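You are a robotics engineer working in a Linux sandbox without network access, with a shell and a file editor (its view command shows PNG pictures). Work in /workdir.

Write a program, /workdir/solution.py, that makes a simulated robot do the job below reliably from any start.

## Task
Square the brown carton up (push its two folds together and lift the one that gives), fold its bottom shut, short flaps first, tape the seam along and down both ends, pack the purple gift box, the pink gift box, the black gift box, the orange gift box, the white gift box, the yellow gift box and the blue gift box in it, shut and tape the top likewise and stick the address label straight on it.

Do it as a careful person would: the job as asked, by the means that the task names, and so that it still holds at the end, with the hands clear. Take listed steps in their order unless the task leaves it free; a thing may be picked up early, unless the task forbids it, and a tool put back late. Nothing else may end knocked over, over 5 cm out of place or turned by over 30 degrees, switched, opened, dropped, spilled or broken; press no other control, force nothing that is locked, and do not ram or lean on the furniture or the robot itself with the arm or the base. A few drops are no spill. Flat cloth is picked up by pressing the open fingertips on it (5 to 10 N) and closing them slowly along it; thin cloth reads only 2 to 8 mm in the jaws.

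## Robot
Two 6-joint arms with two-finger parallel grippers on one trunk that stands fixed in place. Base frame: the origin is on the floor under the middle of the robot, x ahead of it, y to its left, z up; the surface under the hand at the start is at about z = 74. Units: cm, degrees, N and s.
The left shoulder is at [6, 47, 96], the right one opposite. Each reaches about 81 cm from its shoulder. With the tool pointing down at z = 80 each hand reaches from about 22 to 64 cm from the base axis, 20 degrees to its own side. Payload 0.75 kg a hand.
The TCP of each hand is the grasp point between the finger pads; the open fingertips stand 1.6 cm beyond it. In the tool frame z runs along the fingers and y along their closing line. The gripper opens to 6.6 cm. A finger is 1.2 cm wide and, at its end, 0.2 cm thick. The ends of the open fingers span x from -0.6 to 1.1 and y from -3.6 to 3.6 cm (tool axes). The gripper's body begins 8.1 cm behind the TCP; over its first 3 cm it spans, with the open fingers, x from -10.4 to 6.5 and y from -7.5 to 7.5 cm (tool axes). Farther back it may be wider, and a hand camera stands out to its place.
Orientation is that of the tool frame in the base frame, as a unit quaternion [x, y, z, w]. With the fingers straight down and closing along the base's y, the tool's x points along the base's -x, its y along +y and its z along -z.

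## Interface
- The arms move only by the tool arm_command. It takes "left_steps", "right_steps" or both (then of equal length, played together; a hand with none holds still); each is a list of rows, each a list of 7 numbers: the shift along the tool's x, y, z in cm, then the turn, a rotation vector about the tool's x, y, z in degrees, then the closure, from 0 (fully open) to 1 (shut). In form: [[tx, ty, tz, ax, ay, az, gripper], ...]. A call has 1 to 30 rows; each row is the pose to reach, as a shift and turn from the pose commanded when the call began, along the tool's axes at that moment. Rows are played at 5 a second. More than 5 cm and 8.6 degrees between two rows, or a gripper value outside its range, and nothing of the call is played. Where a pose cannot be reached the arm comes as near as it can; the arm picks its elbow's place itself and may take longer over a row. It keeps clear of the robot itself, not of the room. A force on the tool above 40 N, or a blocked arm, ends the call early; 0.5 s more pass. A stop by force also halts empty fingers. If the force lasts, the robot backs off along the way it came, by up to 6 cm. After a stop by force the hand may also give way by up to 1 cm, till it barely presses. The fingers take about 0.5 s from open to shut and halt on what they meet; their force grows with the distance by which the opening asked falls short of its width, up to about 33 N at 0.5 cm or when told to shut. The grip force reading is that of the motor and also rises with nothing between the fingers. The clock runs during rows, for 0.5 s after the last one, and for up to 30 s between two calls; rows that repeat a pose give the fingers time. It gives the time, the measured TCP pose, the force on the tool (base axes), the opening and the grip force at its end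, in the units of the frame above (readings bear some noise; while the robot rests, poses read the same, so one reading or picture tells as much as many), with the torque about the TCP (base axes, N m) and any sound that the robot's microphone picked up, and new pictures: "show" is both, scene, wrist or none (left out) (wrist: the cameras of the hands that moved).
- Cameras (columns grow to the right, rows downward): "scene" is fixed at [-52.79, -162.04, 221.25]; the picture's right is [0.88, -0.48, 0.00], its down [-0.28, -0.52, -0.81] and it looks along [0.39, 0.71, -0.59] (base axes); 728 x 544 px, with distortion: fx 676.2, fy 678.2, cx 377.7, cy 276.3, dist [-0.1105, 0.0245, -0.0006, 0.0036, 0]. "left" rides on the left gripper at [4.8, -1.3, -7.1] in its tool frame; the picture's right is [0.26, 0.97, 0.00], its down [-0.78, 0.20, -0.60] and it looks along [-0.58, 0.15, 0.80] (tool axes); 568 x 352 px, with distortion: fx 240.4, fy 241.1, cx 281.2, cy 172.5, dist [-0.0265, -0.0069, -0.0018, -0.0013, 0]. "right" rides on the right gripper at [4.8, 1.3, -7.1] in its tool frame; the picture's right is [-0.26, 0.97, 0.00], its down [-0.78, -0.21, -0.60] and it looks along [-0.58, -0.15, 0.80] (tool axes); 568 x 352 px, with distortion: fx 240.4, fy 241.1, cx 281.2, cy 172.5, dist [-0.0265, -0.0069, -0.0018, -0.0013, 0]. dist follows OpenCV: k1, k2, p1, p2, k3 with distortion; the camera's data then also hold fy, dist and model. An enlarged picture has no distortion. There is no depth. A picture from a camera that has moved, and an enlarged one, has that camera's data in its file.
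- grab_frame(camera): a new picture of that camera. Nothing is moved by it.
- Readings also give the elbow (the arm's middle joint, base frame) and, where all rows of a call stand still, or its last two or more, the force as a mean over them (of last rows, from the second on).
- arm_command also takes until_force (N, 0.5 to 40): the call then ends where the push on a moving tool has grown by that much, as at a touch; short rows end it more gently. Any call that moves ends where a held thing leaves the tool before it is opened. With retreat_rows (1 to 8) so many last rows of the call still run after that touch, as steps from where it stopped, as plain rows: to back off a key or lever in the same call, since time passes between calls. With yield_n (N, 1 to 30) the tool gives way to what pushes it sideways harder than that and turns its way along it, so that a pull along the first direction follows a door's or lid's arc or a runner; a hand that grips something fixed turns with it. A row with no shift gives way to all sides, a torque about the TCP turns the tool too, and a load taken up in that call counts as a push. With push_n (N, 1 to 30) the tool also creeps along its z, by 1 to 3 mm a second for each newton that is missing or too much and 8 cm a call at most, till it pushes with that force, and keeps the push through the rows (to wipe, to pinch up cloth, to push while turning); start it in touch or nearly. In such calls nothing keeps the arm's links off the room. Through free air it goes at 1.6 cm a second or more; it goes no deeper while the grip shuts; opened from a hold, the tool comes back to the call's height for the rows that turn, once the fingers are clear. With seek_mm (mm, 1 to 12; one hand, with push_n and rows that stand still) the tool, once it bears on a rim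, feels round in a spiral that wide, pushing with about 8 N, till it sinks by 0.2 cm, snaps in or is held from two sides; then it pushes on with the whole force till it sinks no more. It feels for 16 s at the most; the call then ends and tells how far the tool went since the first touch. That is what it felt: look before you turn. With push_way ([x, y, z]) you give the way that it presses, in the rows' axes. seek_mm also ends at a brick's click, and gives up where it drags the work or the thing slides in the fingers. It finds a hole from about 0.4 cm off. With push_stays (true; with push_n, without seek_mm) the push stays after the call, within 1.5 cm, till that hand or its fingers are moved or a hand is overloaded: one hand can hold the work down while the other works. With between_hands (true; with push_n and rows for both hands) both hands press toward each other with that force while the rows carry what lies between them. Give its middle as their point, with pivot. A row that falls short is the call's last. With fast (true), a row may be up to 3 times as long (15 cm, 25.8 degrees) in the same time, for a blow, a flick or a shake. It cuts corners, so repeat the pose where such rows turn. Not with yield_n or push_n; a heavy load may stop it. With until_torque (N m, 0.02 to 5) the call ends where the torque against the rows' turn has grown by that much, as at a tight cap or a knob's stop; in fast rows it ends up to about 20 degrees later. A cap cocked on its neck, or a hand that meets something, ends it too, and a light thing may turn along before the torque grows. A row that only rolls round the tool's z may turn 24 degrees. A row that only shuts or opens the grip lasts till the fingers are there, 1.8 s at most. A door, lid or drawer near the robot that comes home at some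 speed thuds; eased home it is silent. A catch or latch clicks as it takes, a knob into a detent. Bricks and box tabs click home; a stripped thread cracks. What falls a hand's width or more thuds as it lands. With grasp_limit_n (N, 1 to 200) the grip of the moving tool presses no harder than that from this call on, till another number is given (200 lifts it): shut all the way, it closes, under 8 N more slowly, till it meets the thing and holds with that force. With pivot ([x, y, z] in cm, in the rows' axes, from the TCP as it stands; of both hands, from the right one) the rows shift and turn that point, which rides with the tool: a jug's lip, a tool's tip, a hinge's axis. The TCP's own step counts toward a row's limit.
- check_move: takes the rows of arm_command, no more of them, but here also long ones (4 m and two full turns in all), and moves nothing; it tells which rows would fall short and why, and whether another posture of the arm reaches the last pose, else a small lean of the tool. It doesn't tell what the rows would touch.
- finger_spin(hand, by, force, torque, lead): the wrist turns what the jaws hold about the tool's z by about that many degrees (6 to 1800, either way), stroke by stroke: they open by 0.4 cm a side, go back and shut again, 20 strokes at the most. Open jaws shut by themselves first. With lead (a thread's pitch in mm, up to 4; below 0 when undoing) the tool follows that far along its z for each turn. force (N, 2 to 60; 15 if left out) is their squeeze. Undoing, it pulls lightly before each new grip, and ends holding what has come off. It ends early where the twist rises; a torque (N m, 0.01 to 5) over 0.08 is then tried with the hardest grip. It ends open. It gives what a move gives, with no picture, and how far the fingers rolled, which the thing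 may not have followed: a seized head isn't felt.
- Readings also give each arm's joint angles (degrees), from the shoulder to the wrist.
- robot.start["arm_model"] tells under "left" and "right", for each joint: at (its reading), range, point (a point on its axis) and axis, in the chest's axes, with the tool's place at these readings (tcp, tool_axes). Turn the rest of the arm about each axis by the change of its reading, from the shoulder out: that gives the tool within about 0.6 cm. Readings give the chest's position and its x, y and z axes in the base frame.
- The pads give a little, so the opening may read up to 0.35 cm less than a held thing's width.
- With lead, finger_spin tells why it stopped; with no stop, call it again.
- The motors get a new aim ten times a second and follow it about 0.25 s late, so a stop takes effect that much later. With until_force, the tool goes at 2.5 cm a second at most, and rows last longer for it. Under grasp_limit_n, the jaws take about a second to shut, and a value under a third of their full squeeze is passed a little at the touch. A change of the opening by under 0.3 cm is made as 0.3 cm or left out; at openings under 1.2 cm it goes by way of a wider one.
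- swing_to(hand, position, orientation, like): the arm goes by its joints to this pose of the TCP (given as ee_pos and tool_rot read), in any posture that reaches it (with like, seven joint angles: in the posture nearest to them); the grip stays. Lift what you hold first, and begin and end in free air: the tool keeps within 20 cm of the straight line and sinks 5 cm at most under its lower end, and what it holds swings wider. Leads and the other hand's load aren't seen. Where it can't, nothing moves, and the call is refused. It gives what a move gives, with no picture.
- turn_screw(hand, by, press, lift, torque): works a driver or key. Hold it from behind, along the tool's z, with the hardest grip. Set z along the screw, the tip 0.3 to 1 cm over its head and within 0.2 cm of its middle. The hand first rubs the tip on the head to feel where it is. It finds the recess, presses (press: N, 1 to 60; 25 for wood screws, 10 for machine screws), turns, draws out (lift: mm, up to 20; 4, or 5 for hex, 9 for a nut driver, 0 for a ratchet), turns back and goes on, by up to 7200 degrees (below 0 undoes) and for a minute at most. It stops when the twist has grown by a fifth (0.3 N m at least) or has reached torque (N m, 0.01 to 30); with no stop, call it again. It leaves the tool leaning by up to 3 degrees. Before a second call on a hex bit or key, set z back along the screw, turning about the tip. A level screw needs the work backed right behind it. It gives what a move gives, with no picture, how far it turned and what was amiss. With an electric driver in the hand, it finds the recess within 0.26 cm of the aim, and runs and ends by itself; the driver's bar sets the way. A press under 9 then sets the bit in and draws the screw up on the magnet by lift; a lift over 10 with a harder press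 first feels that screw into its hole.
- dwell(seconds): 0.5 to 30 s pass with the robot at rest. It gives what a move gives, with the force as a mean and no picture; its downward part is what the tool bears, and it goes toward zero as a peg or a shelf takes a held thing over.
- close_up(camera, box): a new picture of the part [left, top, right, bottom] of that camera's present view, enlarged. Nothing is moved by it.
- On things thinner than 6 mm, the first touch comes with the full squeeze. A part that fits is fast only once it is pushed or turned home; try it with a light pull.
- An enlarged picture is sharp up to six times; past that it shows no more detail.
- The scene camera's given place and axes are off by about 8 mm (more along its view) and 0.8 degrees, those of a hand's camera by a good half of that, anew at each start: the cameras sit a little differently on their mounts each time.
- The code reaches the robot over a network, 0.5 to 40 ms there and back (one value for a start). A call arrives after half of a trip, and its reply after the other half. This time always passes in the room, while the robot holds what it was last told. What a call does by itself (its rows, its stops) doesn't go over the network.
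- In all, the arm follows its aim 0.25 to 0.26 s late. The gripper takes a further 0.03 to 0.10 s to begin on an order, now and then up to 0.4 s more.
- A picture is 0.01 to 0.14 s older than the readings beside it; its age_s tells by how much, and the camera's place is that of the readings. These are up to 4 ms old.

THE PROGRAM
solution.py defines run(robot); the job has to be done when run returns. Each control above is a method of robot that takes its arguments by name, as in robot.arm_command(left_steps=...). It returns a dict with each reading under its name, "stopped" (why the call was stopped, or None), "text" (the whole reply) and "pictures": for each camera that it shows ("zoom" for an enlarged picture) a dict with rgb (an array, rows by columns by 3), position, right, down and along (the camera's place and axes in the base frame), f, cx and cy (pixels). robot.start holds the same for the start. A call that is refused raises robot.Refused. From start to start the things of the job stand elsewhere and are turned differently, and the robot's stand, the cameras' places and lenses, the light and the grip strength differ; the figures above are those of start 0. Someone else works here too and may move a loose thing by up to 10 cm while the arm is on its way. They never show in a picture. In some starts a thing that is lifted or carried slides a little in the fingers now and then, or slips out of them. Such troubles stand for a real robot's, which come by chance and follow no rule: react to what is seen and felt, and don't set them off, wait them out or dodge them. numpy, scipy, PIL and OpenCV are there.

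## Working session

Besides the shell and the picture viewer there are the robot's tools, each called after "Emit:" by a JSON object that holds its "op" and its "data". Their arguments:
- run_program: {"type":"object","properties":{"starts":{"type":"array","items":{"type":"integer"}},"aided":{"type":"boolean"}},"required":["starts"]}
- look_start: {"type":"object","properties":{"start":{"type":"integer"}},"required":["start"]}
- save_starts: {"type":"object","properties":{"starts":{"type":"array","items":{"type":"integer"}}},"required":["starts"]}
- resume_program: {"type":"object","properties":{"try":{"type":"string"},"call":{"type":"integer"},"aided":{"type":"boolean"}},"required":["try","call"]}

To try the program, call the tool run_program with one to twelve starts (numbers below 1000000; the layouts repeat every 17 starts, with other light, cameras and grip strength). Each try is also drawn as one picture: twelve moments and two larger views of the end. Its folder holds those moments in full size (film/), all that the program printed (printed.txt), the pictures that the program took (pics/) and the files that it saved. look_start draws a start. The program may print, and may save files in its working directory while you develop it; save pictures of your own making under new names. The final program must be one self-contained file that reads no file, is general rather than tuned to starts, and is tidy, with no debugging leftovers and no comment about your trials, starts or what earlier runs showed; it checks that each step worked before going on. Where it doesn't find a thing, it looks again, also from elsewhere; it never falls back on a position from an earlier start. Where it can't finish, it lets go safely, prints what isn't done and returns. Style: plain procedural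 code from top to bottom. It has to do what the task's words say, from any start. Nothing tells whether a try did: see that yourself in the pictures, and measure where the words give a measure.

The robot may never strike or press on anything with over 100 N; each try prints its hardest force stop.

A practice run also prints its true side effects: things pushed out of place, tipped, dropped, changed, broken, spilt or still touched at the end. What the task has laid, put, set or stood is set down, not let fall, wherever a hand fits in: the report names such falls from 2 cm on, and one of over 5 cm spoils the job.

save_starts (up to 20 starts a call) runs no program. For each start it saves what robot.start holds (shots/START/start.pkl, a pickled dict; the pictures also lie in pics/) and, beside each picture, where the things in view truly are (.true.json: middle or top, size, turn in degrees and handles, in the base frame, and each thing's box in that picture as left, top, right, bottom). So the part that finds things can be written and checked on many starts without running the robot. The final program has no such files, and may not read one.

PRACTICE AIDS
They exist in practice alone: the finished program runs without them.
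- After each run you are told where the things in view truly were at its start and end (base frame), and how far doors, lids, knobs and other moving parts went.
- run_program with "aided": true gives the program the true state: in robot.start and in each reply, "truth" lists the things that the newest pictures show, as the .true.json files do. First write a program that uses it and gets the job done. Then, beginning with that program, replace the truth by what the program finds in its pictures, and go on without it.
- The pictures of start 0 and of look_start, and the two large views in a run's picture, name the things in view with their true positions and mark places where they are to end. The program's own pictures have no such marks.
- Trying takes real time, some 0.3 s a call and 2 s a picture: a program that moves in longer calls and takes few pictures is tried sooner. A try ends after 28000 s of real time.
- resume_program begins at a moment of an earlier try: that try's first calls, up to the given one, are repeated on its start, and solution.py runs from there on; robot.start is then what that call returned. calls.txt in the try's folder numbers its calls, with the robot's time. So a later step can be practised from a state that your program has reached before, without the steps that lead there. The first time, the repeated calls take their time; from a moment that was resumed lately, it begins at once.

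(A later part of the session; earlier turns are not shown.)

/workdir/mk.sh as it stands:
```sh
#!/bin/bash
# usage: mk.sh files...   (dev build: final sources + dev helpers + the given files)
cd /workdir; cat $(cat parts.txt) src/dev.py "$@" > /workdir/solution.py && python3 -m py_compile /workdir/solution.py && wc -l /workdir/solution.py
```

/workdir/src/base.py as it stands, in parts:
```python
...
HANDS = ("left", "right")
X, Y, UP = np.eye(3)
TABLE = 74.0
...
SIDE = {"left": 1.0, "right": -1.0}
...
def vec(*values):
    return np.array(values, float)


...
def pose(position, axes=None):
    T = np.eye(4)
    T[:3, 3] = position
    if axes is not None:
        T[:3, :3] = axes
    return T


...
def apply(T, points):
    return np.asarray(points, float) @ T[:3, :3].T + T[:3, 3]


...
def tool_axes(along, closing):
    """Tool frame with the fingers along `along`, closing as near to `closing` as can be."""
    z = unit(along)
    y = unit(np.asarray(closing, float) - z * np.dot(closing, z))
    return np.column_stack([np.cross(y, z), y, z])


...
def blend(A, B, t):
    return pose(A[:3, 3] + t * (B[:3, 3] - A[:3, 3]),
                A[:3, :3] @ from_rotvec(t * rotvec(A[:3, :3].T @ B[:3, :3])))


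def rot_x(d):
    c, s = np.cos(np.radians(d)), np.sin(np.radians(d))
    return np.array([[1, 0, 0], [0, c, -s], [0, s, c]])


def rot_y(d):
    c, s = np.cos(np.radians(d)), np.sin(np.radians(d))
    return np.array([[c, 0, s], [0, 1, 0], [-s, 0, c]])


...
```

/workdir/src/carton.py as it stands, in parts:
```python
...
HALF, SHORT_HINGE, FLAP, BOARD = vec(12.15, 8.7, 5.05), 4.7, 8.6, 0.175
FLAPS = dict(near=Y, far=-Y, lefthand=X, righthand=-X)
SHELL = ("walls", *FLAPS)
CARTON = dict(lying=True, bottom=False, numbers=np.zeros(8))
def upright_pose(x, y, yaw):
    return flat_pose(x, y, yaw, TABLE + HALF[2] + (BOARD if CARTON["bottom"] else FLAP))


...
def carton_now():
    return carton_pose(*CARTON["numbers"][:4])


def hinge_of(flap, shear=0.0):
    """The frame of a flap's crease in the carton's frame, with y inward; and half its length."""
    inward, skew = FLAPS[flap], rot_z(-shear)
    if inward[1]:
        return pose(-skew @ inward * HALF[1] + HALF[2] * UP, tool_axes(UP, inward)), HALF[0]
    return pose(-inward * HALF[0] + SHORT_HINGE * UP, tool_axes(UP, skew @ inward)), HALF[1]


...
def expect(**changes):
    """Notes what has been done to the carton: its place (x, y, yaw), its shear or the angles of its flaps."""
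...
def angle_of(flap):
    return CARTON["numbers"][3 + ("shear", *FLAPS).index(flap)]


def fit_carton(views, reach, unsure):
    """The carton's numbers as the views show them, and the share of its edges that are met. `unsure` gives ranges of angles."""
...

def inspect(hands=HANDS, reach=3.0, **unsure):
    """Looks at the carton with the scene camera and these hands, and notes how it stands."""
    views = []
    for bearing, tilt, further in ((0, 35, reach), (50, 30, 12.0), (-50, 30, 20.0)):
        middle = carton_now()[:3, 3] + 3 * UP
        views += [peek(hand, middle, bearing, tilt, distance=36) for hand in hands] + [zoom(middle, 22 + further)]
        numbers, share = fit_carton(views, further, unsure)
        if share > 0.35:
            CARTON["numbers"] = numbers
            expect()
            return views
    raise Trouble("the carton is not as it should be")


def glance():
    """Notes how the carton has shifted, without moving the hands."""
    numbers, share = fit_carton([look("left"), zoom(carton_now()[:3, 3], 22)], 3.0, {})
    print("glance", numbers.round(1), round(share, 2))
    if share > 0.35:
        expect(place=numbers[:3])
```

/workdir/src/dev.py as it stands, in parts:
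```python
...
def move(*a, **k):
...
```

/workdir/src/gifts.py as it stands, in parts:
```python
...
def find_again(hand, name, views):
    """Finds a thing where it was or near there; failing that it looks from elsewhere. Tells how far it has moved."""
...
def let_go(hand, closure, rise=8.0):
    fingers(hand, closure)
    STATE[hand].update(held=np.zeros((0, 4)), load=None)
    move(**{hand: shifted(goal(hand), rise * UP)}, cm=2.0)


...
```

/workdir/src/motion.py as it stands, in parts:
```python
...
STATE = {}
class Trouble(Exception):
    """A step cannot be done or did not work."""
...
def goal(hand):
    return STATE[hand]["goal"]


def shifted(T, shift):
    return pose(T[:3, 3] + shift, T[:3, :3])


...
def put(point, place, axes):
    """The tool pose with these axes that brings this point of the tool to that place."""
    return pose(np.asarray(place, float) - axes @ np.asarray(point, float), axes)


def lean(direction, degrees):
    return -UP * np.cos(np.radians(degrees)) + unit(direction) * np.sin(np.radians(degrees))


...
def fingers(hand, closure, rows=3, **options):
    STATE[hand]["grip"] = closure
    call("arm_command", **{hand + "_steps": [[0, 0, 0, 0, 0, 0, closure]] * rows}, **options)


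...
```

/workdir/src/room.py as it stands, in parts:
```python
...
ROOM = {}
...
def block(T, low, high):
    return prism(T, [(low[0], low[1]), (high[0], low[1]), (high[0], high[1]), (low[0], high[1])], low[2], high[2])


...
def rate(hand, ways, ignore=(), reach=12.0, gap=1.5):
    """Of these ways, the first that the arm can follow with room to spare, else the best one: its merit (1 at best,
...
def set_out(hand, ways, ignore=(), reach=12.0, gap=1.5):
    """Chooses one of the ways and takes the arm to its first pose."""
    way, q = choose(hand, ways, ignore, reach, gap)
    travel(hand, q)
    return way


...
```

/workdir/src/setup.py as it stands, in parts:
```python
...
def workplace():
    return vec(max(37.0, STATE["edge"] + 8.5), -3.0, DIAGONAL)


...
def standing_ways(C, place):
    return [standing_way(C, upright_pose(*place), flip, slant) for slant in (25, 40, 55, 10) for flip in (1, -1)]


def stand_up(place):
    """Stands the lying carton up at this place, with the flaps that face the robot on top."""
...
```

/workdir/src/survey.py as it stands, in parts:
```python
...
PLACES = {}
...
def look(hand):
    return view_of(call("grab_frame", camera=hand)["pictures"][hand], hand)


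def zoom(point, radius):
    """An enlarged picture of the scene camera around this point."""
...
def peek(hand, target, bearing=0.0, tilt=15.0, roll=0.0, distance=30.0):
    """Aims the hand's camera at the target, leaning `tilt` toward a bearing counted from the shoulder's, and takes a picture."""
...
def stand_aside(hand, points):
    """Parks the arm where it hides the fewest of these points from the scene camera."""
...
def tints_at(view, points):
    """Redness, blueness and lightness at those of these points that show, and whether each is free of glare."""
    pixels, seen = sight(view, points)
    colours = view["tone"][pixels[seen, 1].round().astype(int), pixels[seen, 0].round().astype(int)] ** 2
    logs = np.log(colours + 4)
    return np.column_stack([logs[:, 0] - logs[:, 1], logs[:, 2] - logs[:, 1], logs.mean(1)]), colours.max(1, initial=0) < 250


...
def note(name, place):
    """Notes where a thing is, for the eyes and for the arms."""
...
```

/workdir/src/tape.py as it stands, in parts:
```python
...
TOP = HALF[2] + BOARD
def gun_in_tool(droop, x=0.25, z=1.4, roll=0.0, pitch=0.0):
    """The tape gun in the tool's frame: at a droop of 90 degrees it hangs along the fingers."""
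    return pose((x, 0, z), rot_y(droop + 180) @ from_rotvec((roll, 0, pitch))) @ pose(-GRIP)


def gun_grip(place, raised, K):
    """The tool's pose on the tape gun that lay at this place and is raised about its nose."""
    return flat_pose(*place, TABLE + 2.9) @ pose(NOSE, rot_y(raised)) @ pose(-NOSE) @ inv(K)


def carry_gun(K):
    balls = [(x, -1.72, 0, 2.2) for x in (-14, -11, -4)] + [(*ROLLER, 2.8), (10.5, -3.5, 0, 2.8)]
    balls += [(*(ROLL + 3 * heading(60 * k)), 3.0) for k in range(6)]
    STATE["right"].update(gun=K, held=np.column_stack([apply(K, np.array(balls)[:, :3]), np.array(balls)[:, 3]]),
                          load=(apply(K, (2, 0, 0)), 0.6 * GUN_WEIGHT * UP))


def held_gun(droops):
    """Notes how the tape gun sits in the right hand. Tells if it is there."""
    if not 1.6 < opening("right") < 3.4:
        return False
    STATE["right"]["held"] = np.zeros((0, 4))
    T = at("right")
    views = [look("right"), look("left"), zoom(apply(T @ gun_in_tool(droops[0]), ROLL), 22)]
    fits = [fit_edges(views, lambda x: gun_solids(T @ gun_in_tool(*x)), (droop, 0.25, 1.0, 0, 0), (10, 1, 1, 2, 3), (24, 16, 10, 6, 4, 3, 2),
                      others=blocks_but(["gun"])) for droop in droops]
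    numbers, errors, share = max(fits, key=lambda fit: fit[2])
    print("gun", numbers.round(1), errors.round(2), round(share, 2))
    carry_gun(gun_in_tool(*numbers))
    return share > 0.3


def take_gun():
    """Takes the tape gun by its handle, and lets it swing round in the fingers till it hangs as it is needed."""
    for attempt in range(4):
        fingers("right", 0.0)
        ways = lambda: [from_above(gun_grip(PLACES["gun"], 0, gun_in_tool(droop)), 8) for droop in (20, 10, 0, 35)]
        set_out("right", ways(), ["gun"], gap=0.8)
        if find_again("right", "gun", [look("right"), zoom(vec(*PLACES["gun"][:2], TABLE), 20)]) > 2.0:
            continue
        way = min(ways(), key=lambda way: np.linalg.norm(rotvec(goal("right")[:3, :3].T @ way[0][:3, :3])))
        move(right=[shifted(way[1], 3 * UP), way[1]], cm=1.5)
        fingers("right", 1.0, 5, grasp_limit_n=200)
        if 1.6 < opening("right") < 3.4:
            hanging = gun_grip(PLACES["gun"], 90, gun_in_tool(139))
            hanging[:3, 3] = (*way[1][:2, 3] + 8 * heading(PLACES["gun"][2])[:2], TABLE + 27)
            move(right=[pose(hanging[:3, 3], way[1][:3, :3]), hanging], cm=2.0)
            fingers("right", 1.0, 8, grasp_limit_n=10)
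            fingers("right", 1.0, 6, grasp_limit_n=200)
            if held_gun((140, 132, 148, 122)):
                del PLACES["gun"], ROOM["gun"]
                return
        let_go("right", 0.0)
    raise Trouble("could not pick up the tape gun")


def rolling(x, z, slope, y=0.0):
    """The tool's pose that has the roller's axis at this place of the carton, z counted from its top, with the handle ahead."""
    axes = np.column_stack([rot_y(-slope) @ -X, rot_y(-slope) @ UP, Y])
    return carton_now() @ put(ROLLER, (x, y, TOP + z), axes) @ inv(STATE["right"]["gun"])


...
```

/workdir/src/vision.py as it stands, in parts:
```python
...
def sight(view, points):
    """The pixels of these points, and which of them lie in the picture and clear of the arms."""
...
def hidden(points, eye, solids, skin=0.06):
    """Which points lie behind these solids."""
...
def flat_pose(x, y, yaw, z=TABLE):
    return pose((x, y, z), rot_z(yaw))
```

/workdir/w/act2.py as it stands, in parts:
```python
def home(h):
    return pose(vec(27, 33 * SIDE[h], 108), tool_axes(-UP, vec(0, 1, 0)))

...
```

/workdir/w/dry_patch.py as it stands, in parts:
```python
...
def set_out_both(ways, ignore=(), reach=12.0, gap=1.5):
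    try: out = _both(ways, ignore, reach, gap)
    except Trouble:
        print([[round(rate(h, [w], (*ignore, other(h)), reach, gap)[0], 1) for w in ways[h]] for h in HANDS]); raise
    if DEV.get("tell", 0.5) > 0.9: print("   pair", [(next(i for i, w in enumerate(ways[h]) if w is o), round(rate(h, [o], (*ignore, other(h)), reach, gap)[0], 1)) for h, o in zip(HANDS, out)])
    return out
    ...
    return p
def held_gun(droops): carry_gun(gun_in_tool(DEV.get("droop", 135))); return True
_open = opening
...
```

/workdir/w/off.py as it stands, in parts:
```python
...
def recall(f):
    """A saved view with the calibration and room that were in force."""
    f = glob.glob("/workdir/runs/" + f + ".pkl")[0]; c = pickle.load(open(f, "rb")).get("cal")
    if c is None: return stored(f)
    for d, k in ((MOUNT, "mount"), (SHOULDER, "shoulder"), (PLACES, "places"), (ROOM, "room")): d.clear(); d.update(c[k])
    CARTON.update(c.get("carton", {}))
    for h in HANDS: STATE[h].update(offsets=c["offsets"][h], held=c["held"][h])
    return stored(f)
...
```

View /workdir/w/m.png

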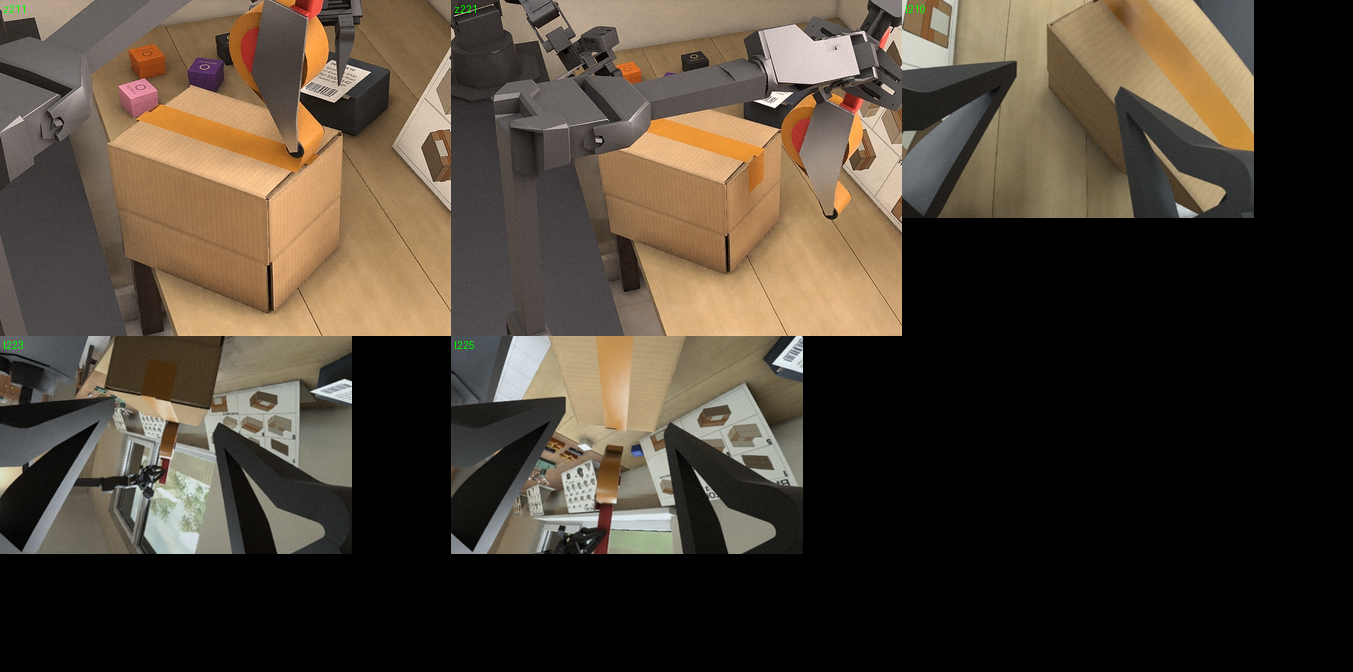

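```bash
cd /workdir; cat w/act2.py; grep -ln "tip_over" w/e*.py; cat w/e37.py | head -30; cat > w/t21.py <<'E'
exec(open("/workdir/w/off.py").read())
def tape_contrast(view, C, points, beside):
    out=[]
    for p in points:
        P=[apply(C,p+vec(0,y,0)+d*beside) for y in (-5.5,-4.5,4.5,5.5,-1.5,-0.8,0.8,1.5) for d in (-0.5,0.5)]
        P=np.array(P); ok=~hidden(P,view["eye"][:3,3],[block(C,-HALF,HALF)]) & sight(view,P)[1]
        if ok[8:].sum()<4 or ok[:8].sum()<2: out.append(None); continue
        a=tints_at(view,P[:8][ok[:8]])[0]; b=tints_at(view,P[8:][ok[8:]])[0]
        out.append((np.median(b,0)-np.median(a,0)).round(2))
    return out
for f in ("084_*/z221","084_*/l223","084_*/l225","084_*/l210","083_*/z201"):
    v=recall(f); C=carton_now(); print(f)
    for nm,pts,b in (("top",[vec(x,0,TOP+.1) for x in (-10.2,-6,-2,2,6,10.2)],X),("L",[vec(-12.4,0,TOP-z) for z in (1.3,3.7,6.3)],UP),("R",[vec(12.4,0,TOP-z) for z in (1.3,3.7,6.3)],UP)):
        r=tape_contrast(v,C,pts,b)
        if any(x is not None for x in r): print("  ",nm,*["-" if x is None else x for x in r])
E
python3 w/t21.py
```

```text
def home(h):
    return pose(vec(27, 33 * SIDE[h], 108), tool_axes(-UP, vec(0, 1, 0)))

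def yaw_of(T):
    return np.degrees(np.arctan2(T[1, 0], T[0, 0]))

def roll_ways(h, C0, C1, turn_by, rho0, flip, spot, tilt=28, squeeze=0.8):
    n = SIDE[h] * vec(1, 0, 0)
    axes = rot_x(rho0) @ tool_axes(lean(n, tilt), flip * n)
    hold = lambda gap: put(vec(0.25, flip * 0.2, 1.6), spot - n * (HALF[0] + 0.3 + gap), axes)
    way = [shifted(C0 @ hold(3), 10 * UP), C0 @ hold(2), C0 @ hold(-squeeze)]
    for t in np.linspace(0, 1, 10):
        C = pose(C0[:3, 3] + t * (C1[:3, 3] - C0[:3, 3]), rot_z(t * wrap(yaw_of(C1) - yaw_of(C0))) @ C0[:3, :3] @ rot_x(turn_by * t))
        low = apply(C, [(0, y, z) for y in (-8.9, 8.9) for z in (-13.7, 5.2)])[:, 2].min()
        way.append(shifted(C, (TABLE + 2 - low) * UP) @ hold(-squeeze))
    return way + [C1 @ hold(-squeeze), C1 @ hold(2), shifted(C1 @ hold(3), 10 * UP)]

def tip_over(C0, C1, turn_by=-90, rho0=50):
    ways, qs = {}, {}
    for h in HANDS:
        ways[h], qs[h] = choose(h, [roll_ways(h, C0, C1, turn_by, rho0, flip, vec(0, -5.3, 0.3)) for flip in (1, -1)])
    for h in HANDS:
        STATE[h]["grip"] = 1.0
        swing(h, home(h)); swing(h, ways[h][0], qs[h])
    L, R = ways["left"], ways["right"]
    for a, b in ((1, 2), (2, 3), (3, 4), (4, 8), (8, 13), (13, 14), (14, 16)):
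        move(left=L[a:b], right=R[a:b], cm=1.0 if a in (2, 13) else 2.0, degrees=4, hold=2 * (a == 1))
        if a > 2:
            dzoom(C0[:3, 3], 25); print(a, [(t["name"][13:], t.get("centre", t.get("top")), t.get("axis")) for t in things() if t["name"] in ("brown carton right wall", "brown carton left wall", "brown carton inside")], [np.round(STATE["reply"][h + "_wrist_force"]).tolist() for h in HANDS])

def stand_way(h, L, C1, foot, roll, slant=25, dip=12, along=4.5):
    """L: the lying carton, z away from the flaps that are to go up, y down. C1: where it is to stand, z up."""
    s = SIDE[h]
    x, away = L[:3, 0], L[:3, 2]
    spot = apply(L, (-s * along, -8.6, -11.2))
    R = tool_axes(away * np.cos(np.radians(slant)) + s * x * np.sin(np.radians(slant)), roll * UP)
    G = inv(L) @ pose(spot, R)
    L1 = C1 @ pose((0, 0, 0), rot_x(180))
    first = pose(spot, turn(x, -dip) @ R)
    over = pose(L1[:3, 3], turn(L1[:3, 0], -11) @ L1[:3, :3])
    end = pose((L1 @ G)[:3, 3], (over @ G)[:3, :3])
    way = [shifted(first, -R[:, 2] * 7 + UP * 12), shifted(first, -R[:, 2] * 7), first]
    for t in np.linspace(0, 1, 7):
        B = blend(first, end, t)
        tilt = np.radians(dip + t * (101 - dip) - 8 + np.array([-4, 0, 4]))
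        way.append(pose((*B[:2, 3], TABLE + 2 + (17.2 * np.cos(tilt) + (11.5 + foot) * np.sin(tilt)).max()), B[:3, :3]))
    return way + [shifted(L1 @ G, -0.3 * UP)]

def stand_up(L, C1, foot, h):
    way, q = choose(h, [stand_way(h, L, C1, foot, roll, slant) for slant in (25, 40, 10) for roll in (1, -1)])
    STATE[h]["grip"] = 0.0
    swing(h, home(h)); swing(h, way[0], q); move(**{h: way[1]}); move(**{h: way[2]}, cm=1.5)
    fingers(h, 1, 6, grasp_limit_n=20); show(h)
    for part in (way[3:7], way[7:10], way[10:]):
        move(**{h: part}, cm=1.5, degrees=4); show(h); angles(C1[:3, 3], 30)
    fingers(h, 0.5, 4)
    move(**{h: shifted(goal(h), -goal(h)[:3, 2] * 4 + 7 * UP)})
w/e36.py

def where(tag):
    snap("scene")
    print("   ", tag, [(t["name"][13:16], t.get("centre", t.get("top"))[2]) for t in things() if t["name"] in ("brown carton right wall", "brown carton left wall", "brown carton inside")], [np.round(STATE["reply"][h + "_wrist_force"]).tolist() for h in HANDS])

def trial(robot):
    resume(robot, 59, 193)
    move(left=shifted(goal("left"), 10 * UP)); fingers("left", 0)
    C0 = pose((36, -3.7, 87.6), rot_z(-52))
    for mode, tilt in (("flank", 15), ("flank", 24), ("flank", 32), ("flank", 41), ("backs", 30), ("backs", 42)):
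        W = {}
        for h in HANDS:
            s = SIDE[h]; n = s * vec(1, 0, 0)
            def way(flip):
                if mode == "flank": axes, point, z = tool_axes(lean(n, tilt), flip * vec(0, 1, 0)), TIP, 1
                if mode == "backs": axes, point, z = tool_axes(lean(n, tilt), flip * n), vec(0.25, flip * 0.2, 1.6), 0
                hold = lambda gap: C0 @ put(point, vec(-s * (HALF[0] + 0.5 + gap + 0.5 * (tilt < 20)), 0, z), axes)
                return [shifted(hold(3), 10 * UP), hold(2), hold(-0.6), shifted(hold(-0.6), 3 * UP)]
            ways = [way(1), way(-1)]
            if mode == "flank": ways = [w for w in ways if (w[0][:3, 0] @ (C0[:3, :3] @ n) < 0) == (h == "left")]
            W[h], q = choose(h, ways)
            STATE[h]["grip"] = float(mode == "backs")
            if tilt in (15, 30): swing(h, home(h))
            swing(h, W[h][0], q)
        L, R = W["left"], W["right"]
        move(left=L[1], right=R[1], hold=3); move(left=L[2], right=R[2], cm=1)
        move(left=L[3], right=R[3], cm=1); where("%s %d lifted" % (mode, tilt)); move(left=L[2], right=R[2], cm=2)
        move(left=L[:2][::-1], right=R[:2][::-1]); snap("scene")
        c = truth("brown carton inside"); C0 = pose((*c["top"][:2], 87.6), rot_z(c["yaw"]))
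084_*/z221
084_*/l223
   top [-0.    0.06  0.19] [-0.01  0.08  0.19] [-0.02  0.07  0.19] [-0.01  0.06  0.17] [0.03 0.02 0.13] [ 0.09 -0.05  0.02]
   L [ 0.21 -0.48 -0.27] [ 0.21 -0.53 -0.28] [ 0.01 -0.03 -0.  ]
084_*/l225
   top - [ 0.15 -0.26 -0.07] [ 0.11 -0.14 -0.01] [0.05 0.   0.09] [ 0.07 -0.04  0.06] [ 0.13 -0.18 -0.08]
084_*/l210
   top - [ 0.2  -0.51 -0.3 ] [ 0.18 -0.38 -0.25] [ 0.17 -0.34 -0.29] [ 0.15 -0.26 -0.23] -
083_*/z201
   top [ 0.01 -0.01 -0.16] [-0.   -0.01 -0.09] [ 0.01 -0.03 -0.34] [ 0.01  0.01 -0.24] [ 0.02  0.02 -0.07] [0.   0.01 0.02]
   R [ 0.   -0.01  0.01] [-0.   -0.    0.02] [ 0.   -0.    0.02]
```

```bash
cd /workdir; python3 - <<'E'
s=open('src/tape.py').read()
s=s.replace('''                del PLACES["gun"], ROOM["gun"]
                return
''','''                del ROOM["gun"]
                return PLACES.pop("gun")
''')
s=s.replace('''def rolling(x''','''def put_gun_back(home):
    """Stands the tape gun on its nose and lays it down, letting it swing back in the fingers."""
    if held_gun((STATE["right"]["droop"],)):
        K, droop = STATE["right"]["gun"], STATE["right"]["droop"]
        swung = lambda to: pose((0.25, 0, 1.4), rot_y(to - droop)) @ pose((-0.25, 0, -1.4)) @ K
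        ways = [[gun_grip(home, first * t, swung(last + t * (droop - last))) for t in np.linspace(1, 0, 8)] for first in (70, 60) for last in (20, 5, 35)]
        ways = [[shifted(way[0], 5 * UP)] + way for way in ways]
        way = set_out("right", [way[:2] for way in ways if rate_empty("right", way) > 0.3] or [ways[0][:2]], ["table"])
        move(right=way[1], cm=1.5)
        STATE["right"]["load"] = None
        move(right=next(full for full in ways if full[0] is way[0])[2:], cm=1.5)
    let_go("right", 0.0)
    note("gun", home)
    find_again("right", "gun", [look("right"), zoom(vec(*home[:2], TABLE), 22)])


def rate_empty(hand, way):
    held, STATE[hand]["held"] = STATE[hand]["held"], np.zeros((0, 4))
    merit = rate(hand, [way], gap=0.8)[0]
    STATE[hand]["held"] = held
    return merit


def rolling(x''')
s=s.replace('''    carry_gun(gun_in_tool(*numbers))
''','''    carry_gun(gun_in_tool(*numbers))
    STATE["right"]["droop"] = numbers[0]
''')
s+='''

def tape_shows(view, spot_, along):
    """How much more orange the seam is at this spot than the board beside it."""
    C, tints = carton_now(), []
    for across in ((-1.5, -0.8, 0.8, 1.5), (-5.5, -4.5, 4.5, 5.5)):
        points = apply(C, [spot_ + y * Y + step * along for y in across for step in (-0.5, 0.5)])
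        tints.append(tints_at(view, points[~hidden(points, view["eye"][:3, 3], [block(C, -HALF, HALF)])])[0])
    return (np.median(tints[0], 0) - np.median(tints[1], 0)) @ (1, -0.5, 0) if min(map(len, tints)) > 3 else 0.0


def is_taped():
    """Looks whether the tape lies all along the seam and down both ends."""
    spots = [(vec(x, 0, TOP + 0.1), X) for x in np.linspace(-10.5, 10.5, 8)]
    spots += [(vec(x, 0, TOP - z), UP) for x in (-HALF[0] - 0.3, HALF[0] + 0.3) for z in (1.3, 3.6)]
    views = inspect()
    for hand, x, bearing, tilt in (("left", -12, 0, 50), ("right", 12, -60, 45), ("left", 0, 70, 35), ("right", 0, 50, 40), ("right", 12, -80, 55)):
        shows = [max(tape_shows(view, *item) for view in views) for item in spots]
        print("tape", np.round(shows, 2))
        if min(shows) > 0.12:
            return True
        views.append(peek(hand, apply(carton_now(), (x, 0, 3)), bearing, tilt, distance=27))
    return all(max(tape_shows(view, *item) for view in views) > 0.12 for item in spots)
'''
open('src/tape.py','w').write(s)

s=open('src/carton.py').read()
a=s.index("def inspect("); b=s.index("def glance(")
s=s[:a]+'''def inspect(reach=3.0, instead=(), **unsure):
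    """Looks at the carton with all cameras and notes how it stands: about as expected, or else in one of the other states."""
    views, states = [], [dict(CARTON), *instead]
    for bearing, tilt, further in ((0, 35, reach), (50, 30, 12.0), (-50, 30, 20.0)):
        middle = carton_now()[:3, 3] + 3 * UP
        views += [peek(hand, middle, bearing, tilt, distance=36) for hand in HANDS] + [zoom(middle, 22 + further)]
        fits = []
        for state in states:
            CARTON.update(state)
            fits.append((*fit_carton(views, further, unsure), state))
        numbers, share, state = max(fits, key=lambda fit: fit[1])
        print("inspect", numbers.round(1), [round(fit[1], 2) for fit in fits])
        CARTON.update(dict(state, numbers=numbers) if share > 0.4 else states[0])
        expect()
        if share > 0.4:
            return views
    raise Trouble("the carton is not as it should be")


'''+s[b:]
open('src/carton.py','w').write(s)

s=open('src/setup.py').read()
a=s.index("def stand_up(")
s=s[:a]+'''def stand_up():
    """Stands the lying carton up at the workplace, with the flaps that face the robot on top."""
    for attempt in range(4):
        fingers("left", 0.0)
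        stand_aside("right", upright_pose(*workplace())[None, :3, 3])
        way = set_out("left", standing_ways(carton_now(), workplace()), SHELL)
        move(left=way[1])
        move(left=way[2], cm=1.5)
        fingers("left", 1.0, 6, grasp_limit_n=200)
        move(left=way[3:], cm=1.5, degrees=4)
        fingers("left", 0.5)
        move(left=shifted(goal("left"), 7 * UP - 4 * goal("left")[:3, 2]))
        before = dict(CARTON)
        CARTON["lying"] = False
        expect(place=workplace())
        inspect(4.0, [before])
        if not CARTON["lying"]:
            return set_straight()
    raise Trouble("could not stand the carton up")


def set_straight():
    """Takes the standing carton by its near long flap, and draws it to the workplace if it is off."""
    for attempt in range(3):
        off = CARTON["numbers"][:3] - workplace()
        if np.hypot(*off[:2]) < 2.0 and abs(off[2]) < 6:
            return
        C, S = carton_now(), upright_pose(*workplace())
        grips = [hinge_of("near")[0] @ pose((0, 0, 0), rot_x(-angle_of("near"))) @ pose((0, 0, 6.8), tool_axes(lean(X, slant), flip * Y))
                 for slant in (0, 20, -20, 35, -35) for flip in (1, -1)]
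        fingers("right", 0.3)
        stand_aside("left", S[None, :3, 3])
        way = set_out("right", [[C @ G @ pose((0, 0, -6))] + [blend(C, S, t) @ G for t in (0, 0.33, 0.66, 1)] for G in grips], SHELL)
        move(right=way[1], cm=1.5)
        fingers("right", 1.0, 5, grasp_limit_n=200)
        move(right=way[2:], cm=1.0, degrees=3)
        fingers("right", 0.5)
        move(right=goal("right") @ pose((0, 0, -7)))
        expect(place=workplace())
        inspect(4.0)


def tipping_way(hand, C, L, flip, swing_):
    """A shut hand presses the back of a finger on an end wall, and rolls the carton from C onto its far wall, at L."""
    way_in = SIDE[hand] * X
    hold = lambda gap: put((0.25, flip * 0.2, 1.6), vec(0, -5.3, 0.3) - way_in * (HALF[0] + 0.3 + gap),
                           rot_x(swing_) @ tool_axes(lean(way_in, 28), flip * way_in))
    way = [shifted(C @ hold(3), 4 * UP), C @ hold(2), C @ hold(-0.8)]
    for t in np.linspace(0, 1, 10):
        B = blend(C, pose(L[:3, 3], L[:3, :3] @ rot_x(90)), t) @ pose((0, 0, 0), rot_x(-90 * t))
        low = apply(B, [(0, y, z) for y in (-8.9, 8.9) for z in (-13.7, 5.2)])[:, 2].min()
        way.append(shifted(B, (TABLE + 1.5 - low) * UP) @ hold(-0.8))
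    return way + [L @ hold(-0.8), L @ hold(2), shifted(L @ hold(3), 8 * UP)]


def tip_over():
    """Rolls the carton between both hands from its open top onto its side, with that top toward the robot."""
    place = vec(workplace()[0] + 4, -3, -90)
    for attempt in range(4):
        C, L = carton_now(), flat_pose(*place, TABLE + HALF[1] + BOARD) @ pose((0, 0, 0), rot_x(-90))
        for hand in HANDS:
            fingers(hand, 1.0)
        left, right = set_out_both({hand: [tipping_way(hand, C, L, flip, swing_) for swing_ in (60, 50) for flip in (1, -1)] for hand in HANDS}, SHELL)
        move(left[1], right[1], hold=2)
        move(left[2], right[2], cm=1.0)
        move(left[3:-3], right[3:-3], cm=2.0, degrees=4)
        move(left[-3:-1], right[-3:-1], cm=1.0)
        move(left[-1], right[-1])
        before = dict(CARTON)
        CARTON.update(lying=True, bottom=True)
        expect(place=place, shear=0, **dict.fromkeys(FLAPS, 0))
        inspect(4.0, [before])
        if CARTON["lying"]:
            return
    raise Trouble("could not turn the carton over")
'''
open('src/setup.py','w').write(s)
E
sed -i 's/carry_gun(gun_in_tool(DEV.get("droop", 135))); return True/carry_gun(gun_in_tool(DEV.get("droop", 145))); STATE["right"]["droop"] = DEV.get("droop", 145); return True/' w/dry_patch.py
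cat >> w/dry_patch.py <<'E'
def is_taped(): return True
roll = _roll
def roller_lag(): return vec(0, 0, 1.7)
def glance(): pass
_insp = inspect
def inspect(*a, **k):
    import io, contextlib
    with contextlib.redirect_stdout(io.StringIO()): return _insp(*a, **k)
E
./mk.sh; OMP_NUM_THREADS=1 python3 w/dry.py 'lay_ready(); square(); stand_up(); crease_short_flaps(); fold_long_flaps(); h=take_gun(); tape_seam(); put_gun_back(h); tip_over(); stand_up()' | sed 's/np.float64//g'
```

```text
1920 /workdir/solution.py
start 0 [slide [ 34.   3. -77.]->[ 36.   3. -77.]] (pink->[46. 48.]) ok 136 calls 6s
start 4 [slide [ 50.   3. -90.]->[ 48.   3. -90.]] (orange->[38. 34.]) (black->[46. 46.]) ok 142 calls 7s
start 9 [slide [ 31.   3. -70.]->[ 34.   5. -82.]] (purple->[46. 42.]) (black->[34. 50.]) ok 145 calls 7s
start 12 (purple->[36. 52.]) ok 122 calls 5s
start 13 (yellow->[ 48. -42.]) (black->[36. 52.]) ok 136 calls 5s
start 15 (black->[36. 52.]) ok 122 calls 5s
start 16 (pink->[54. 44.]) ok 125 calls 7s
```

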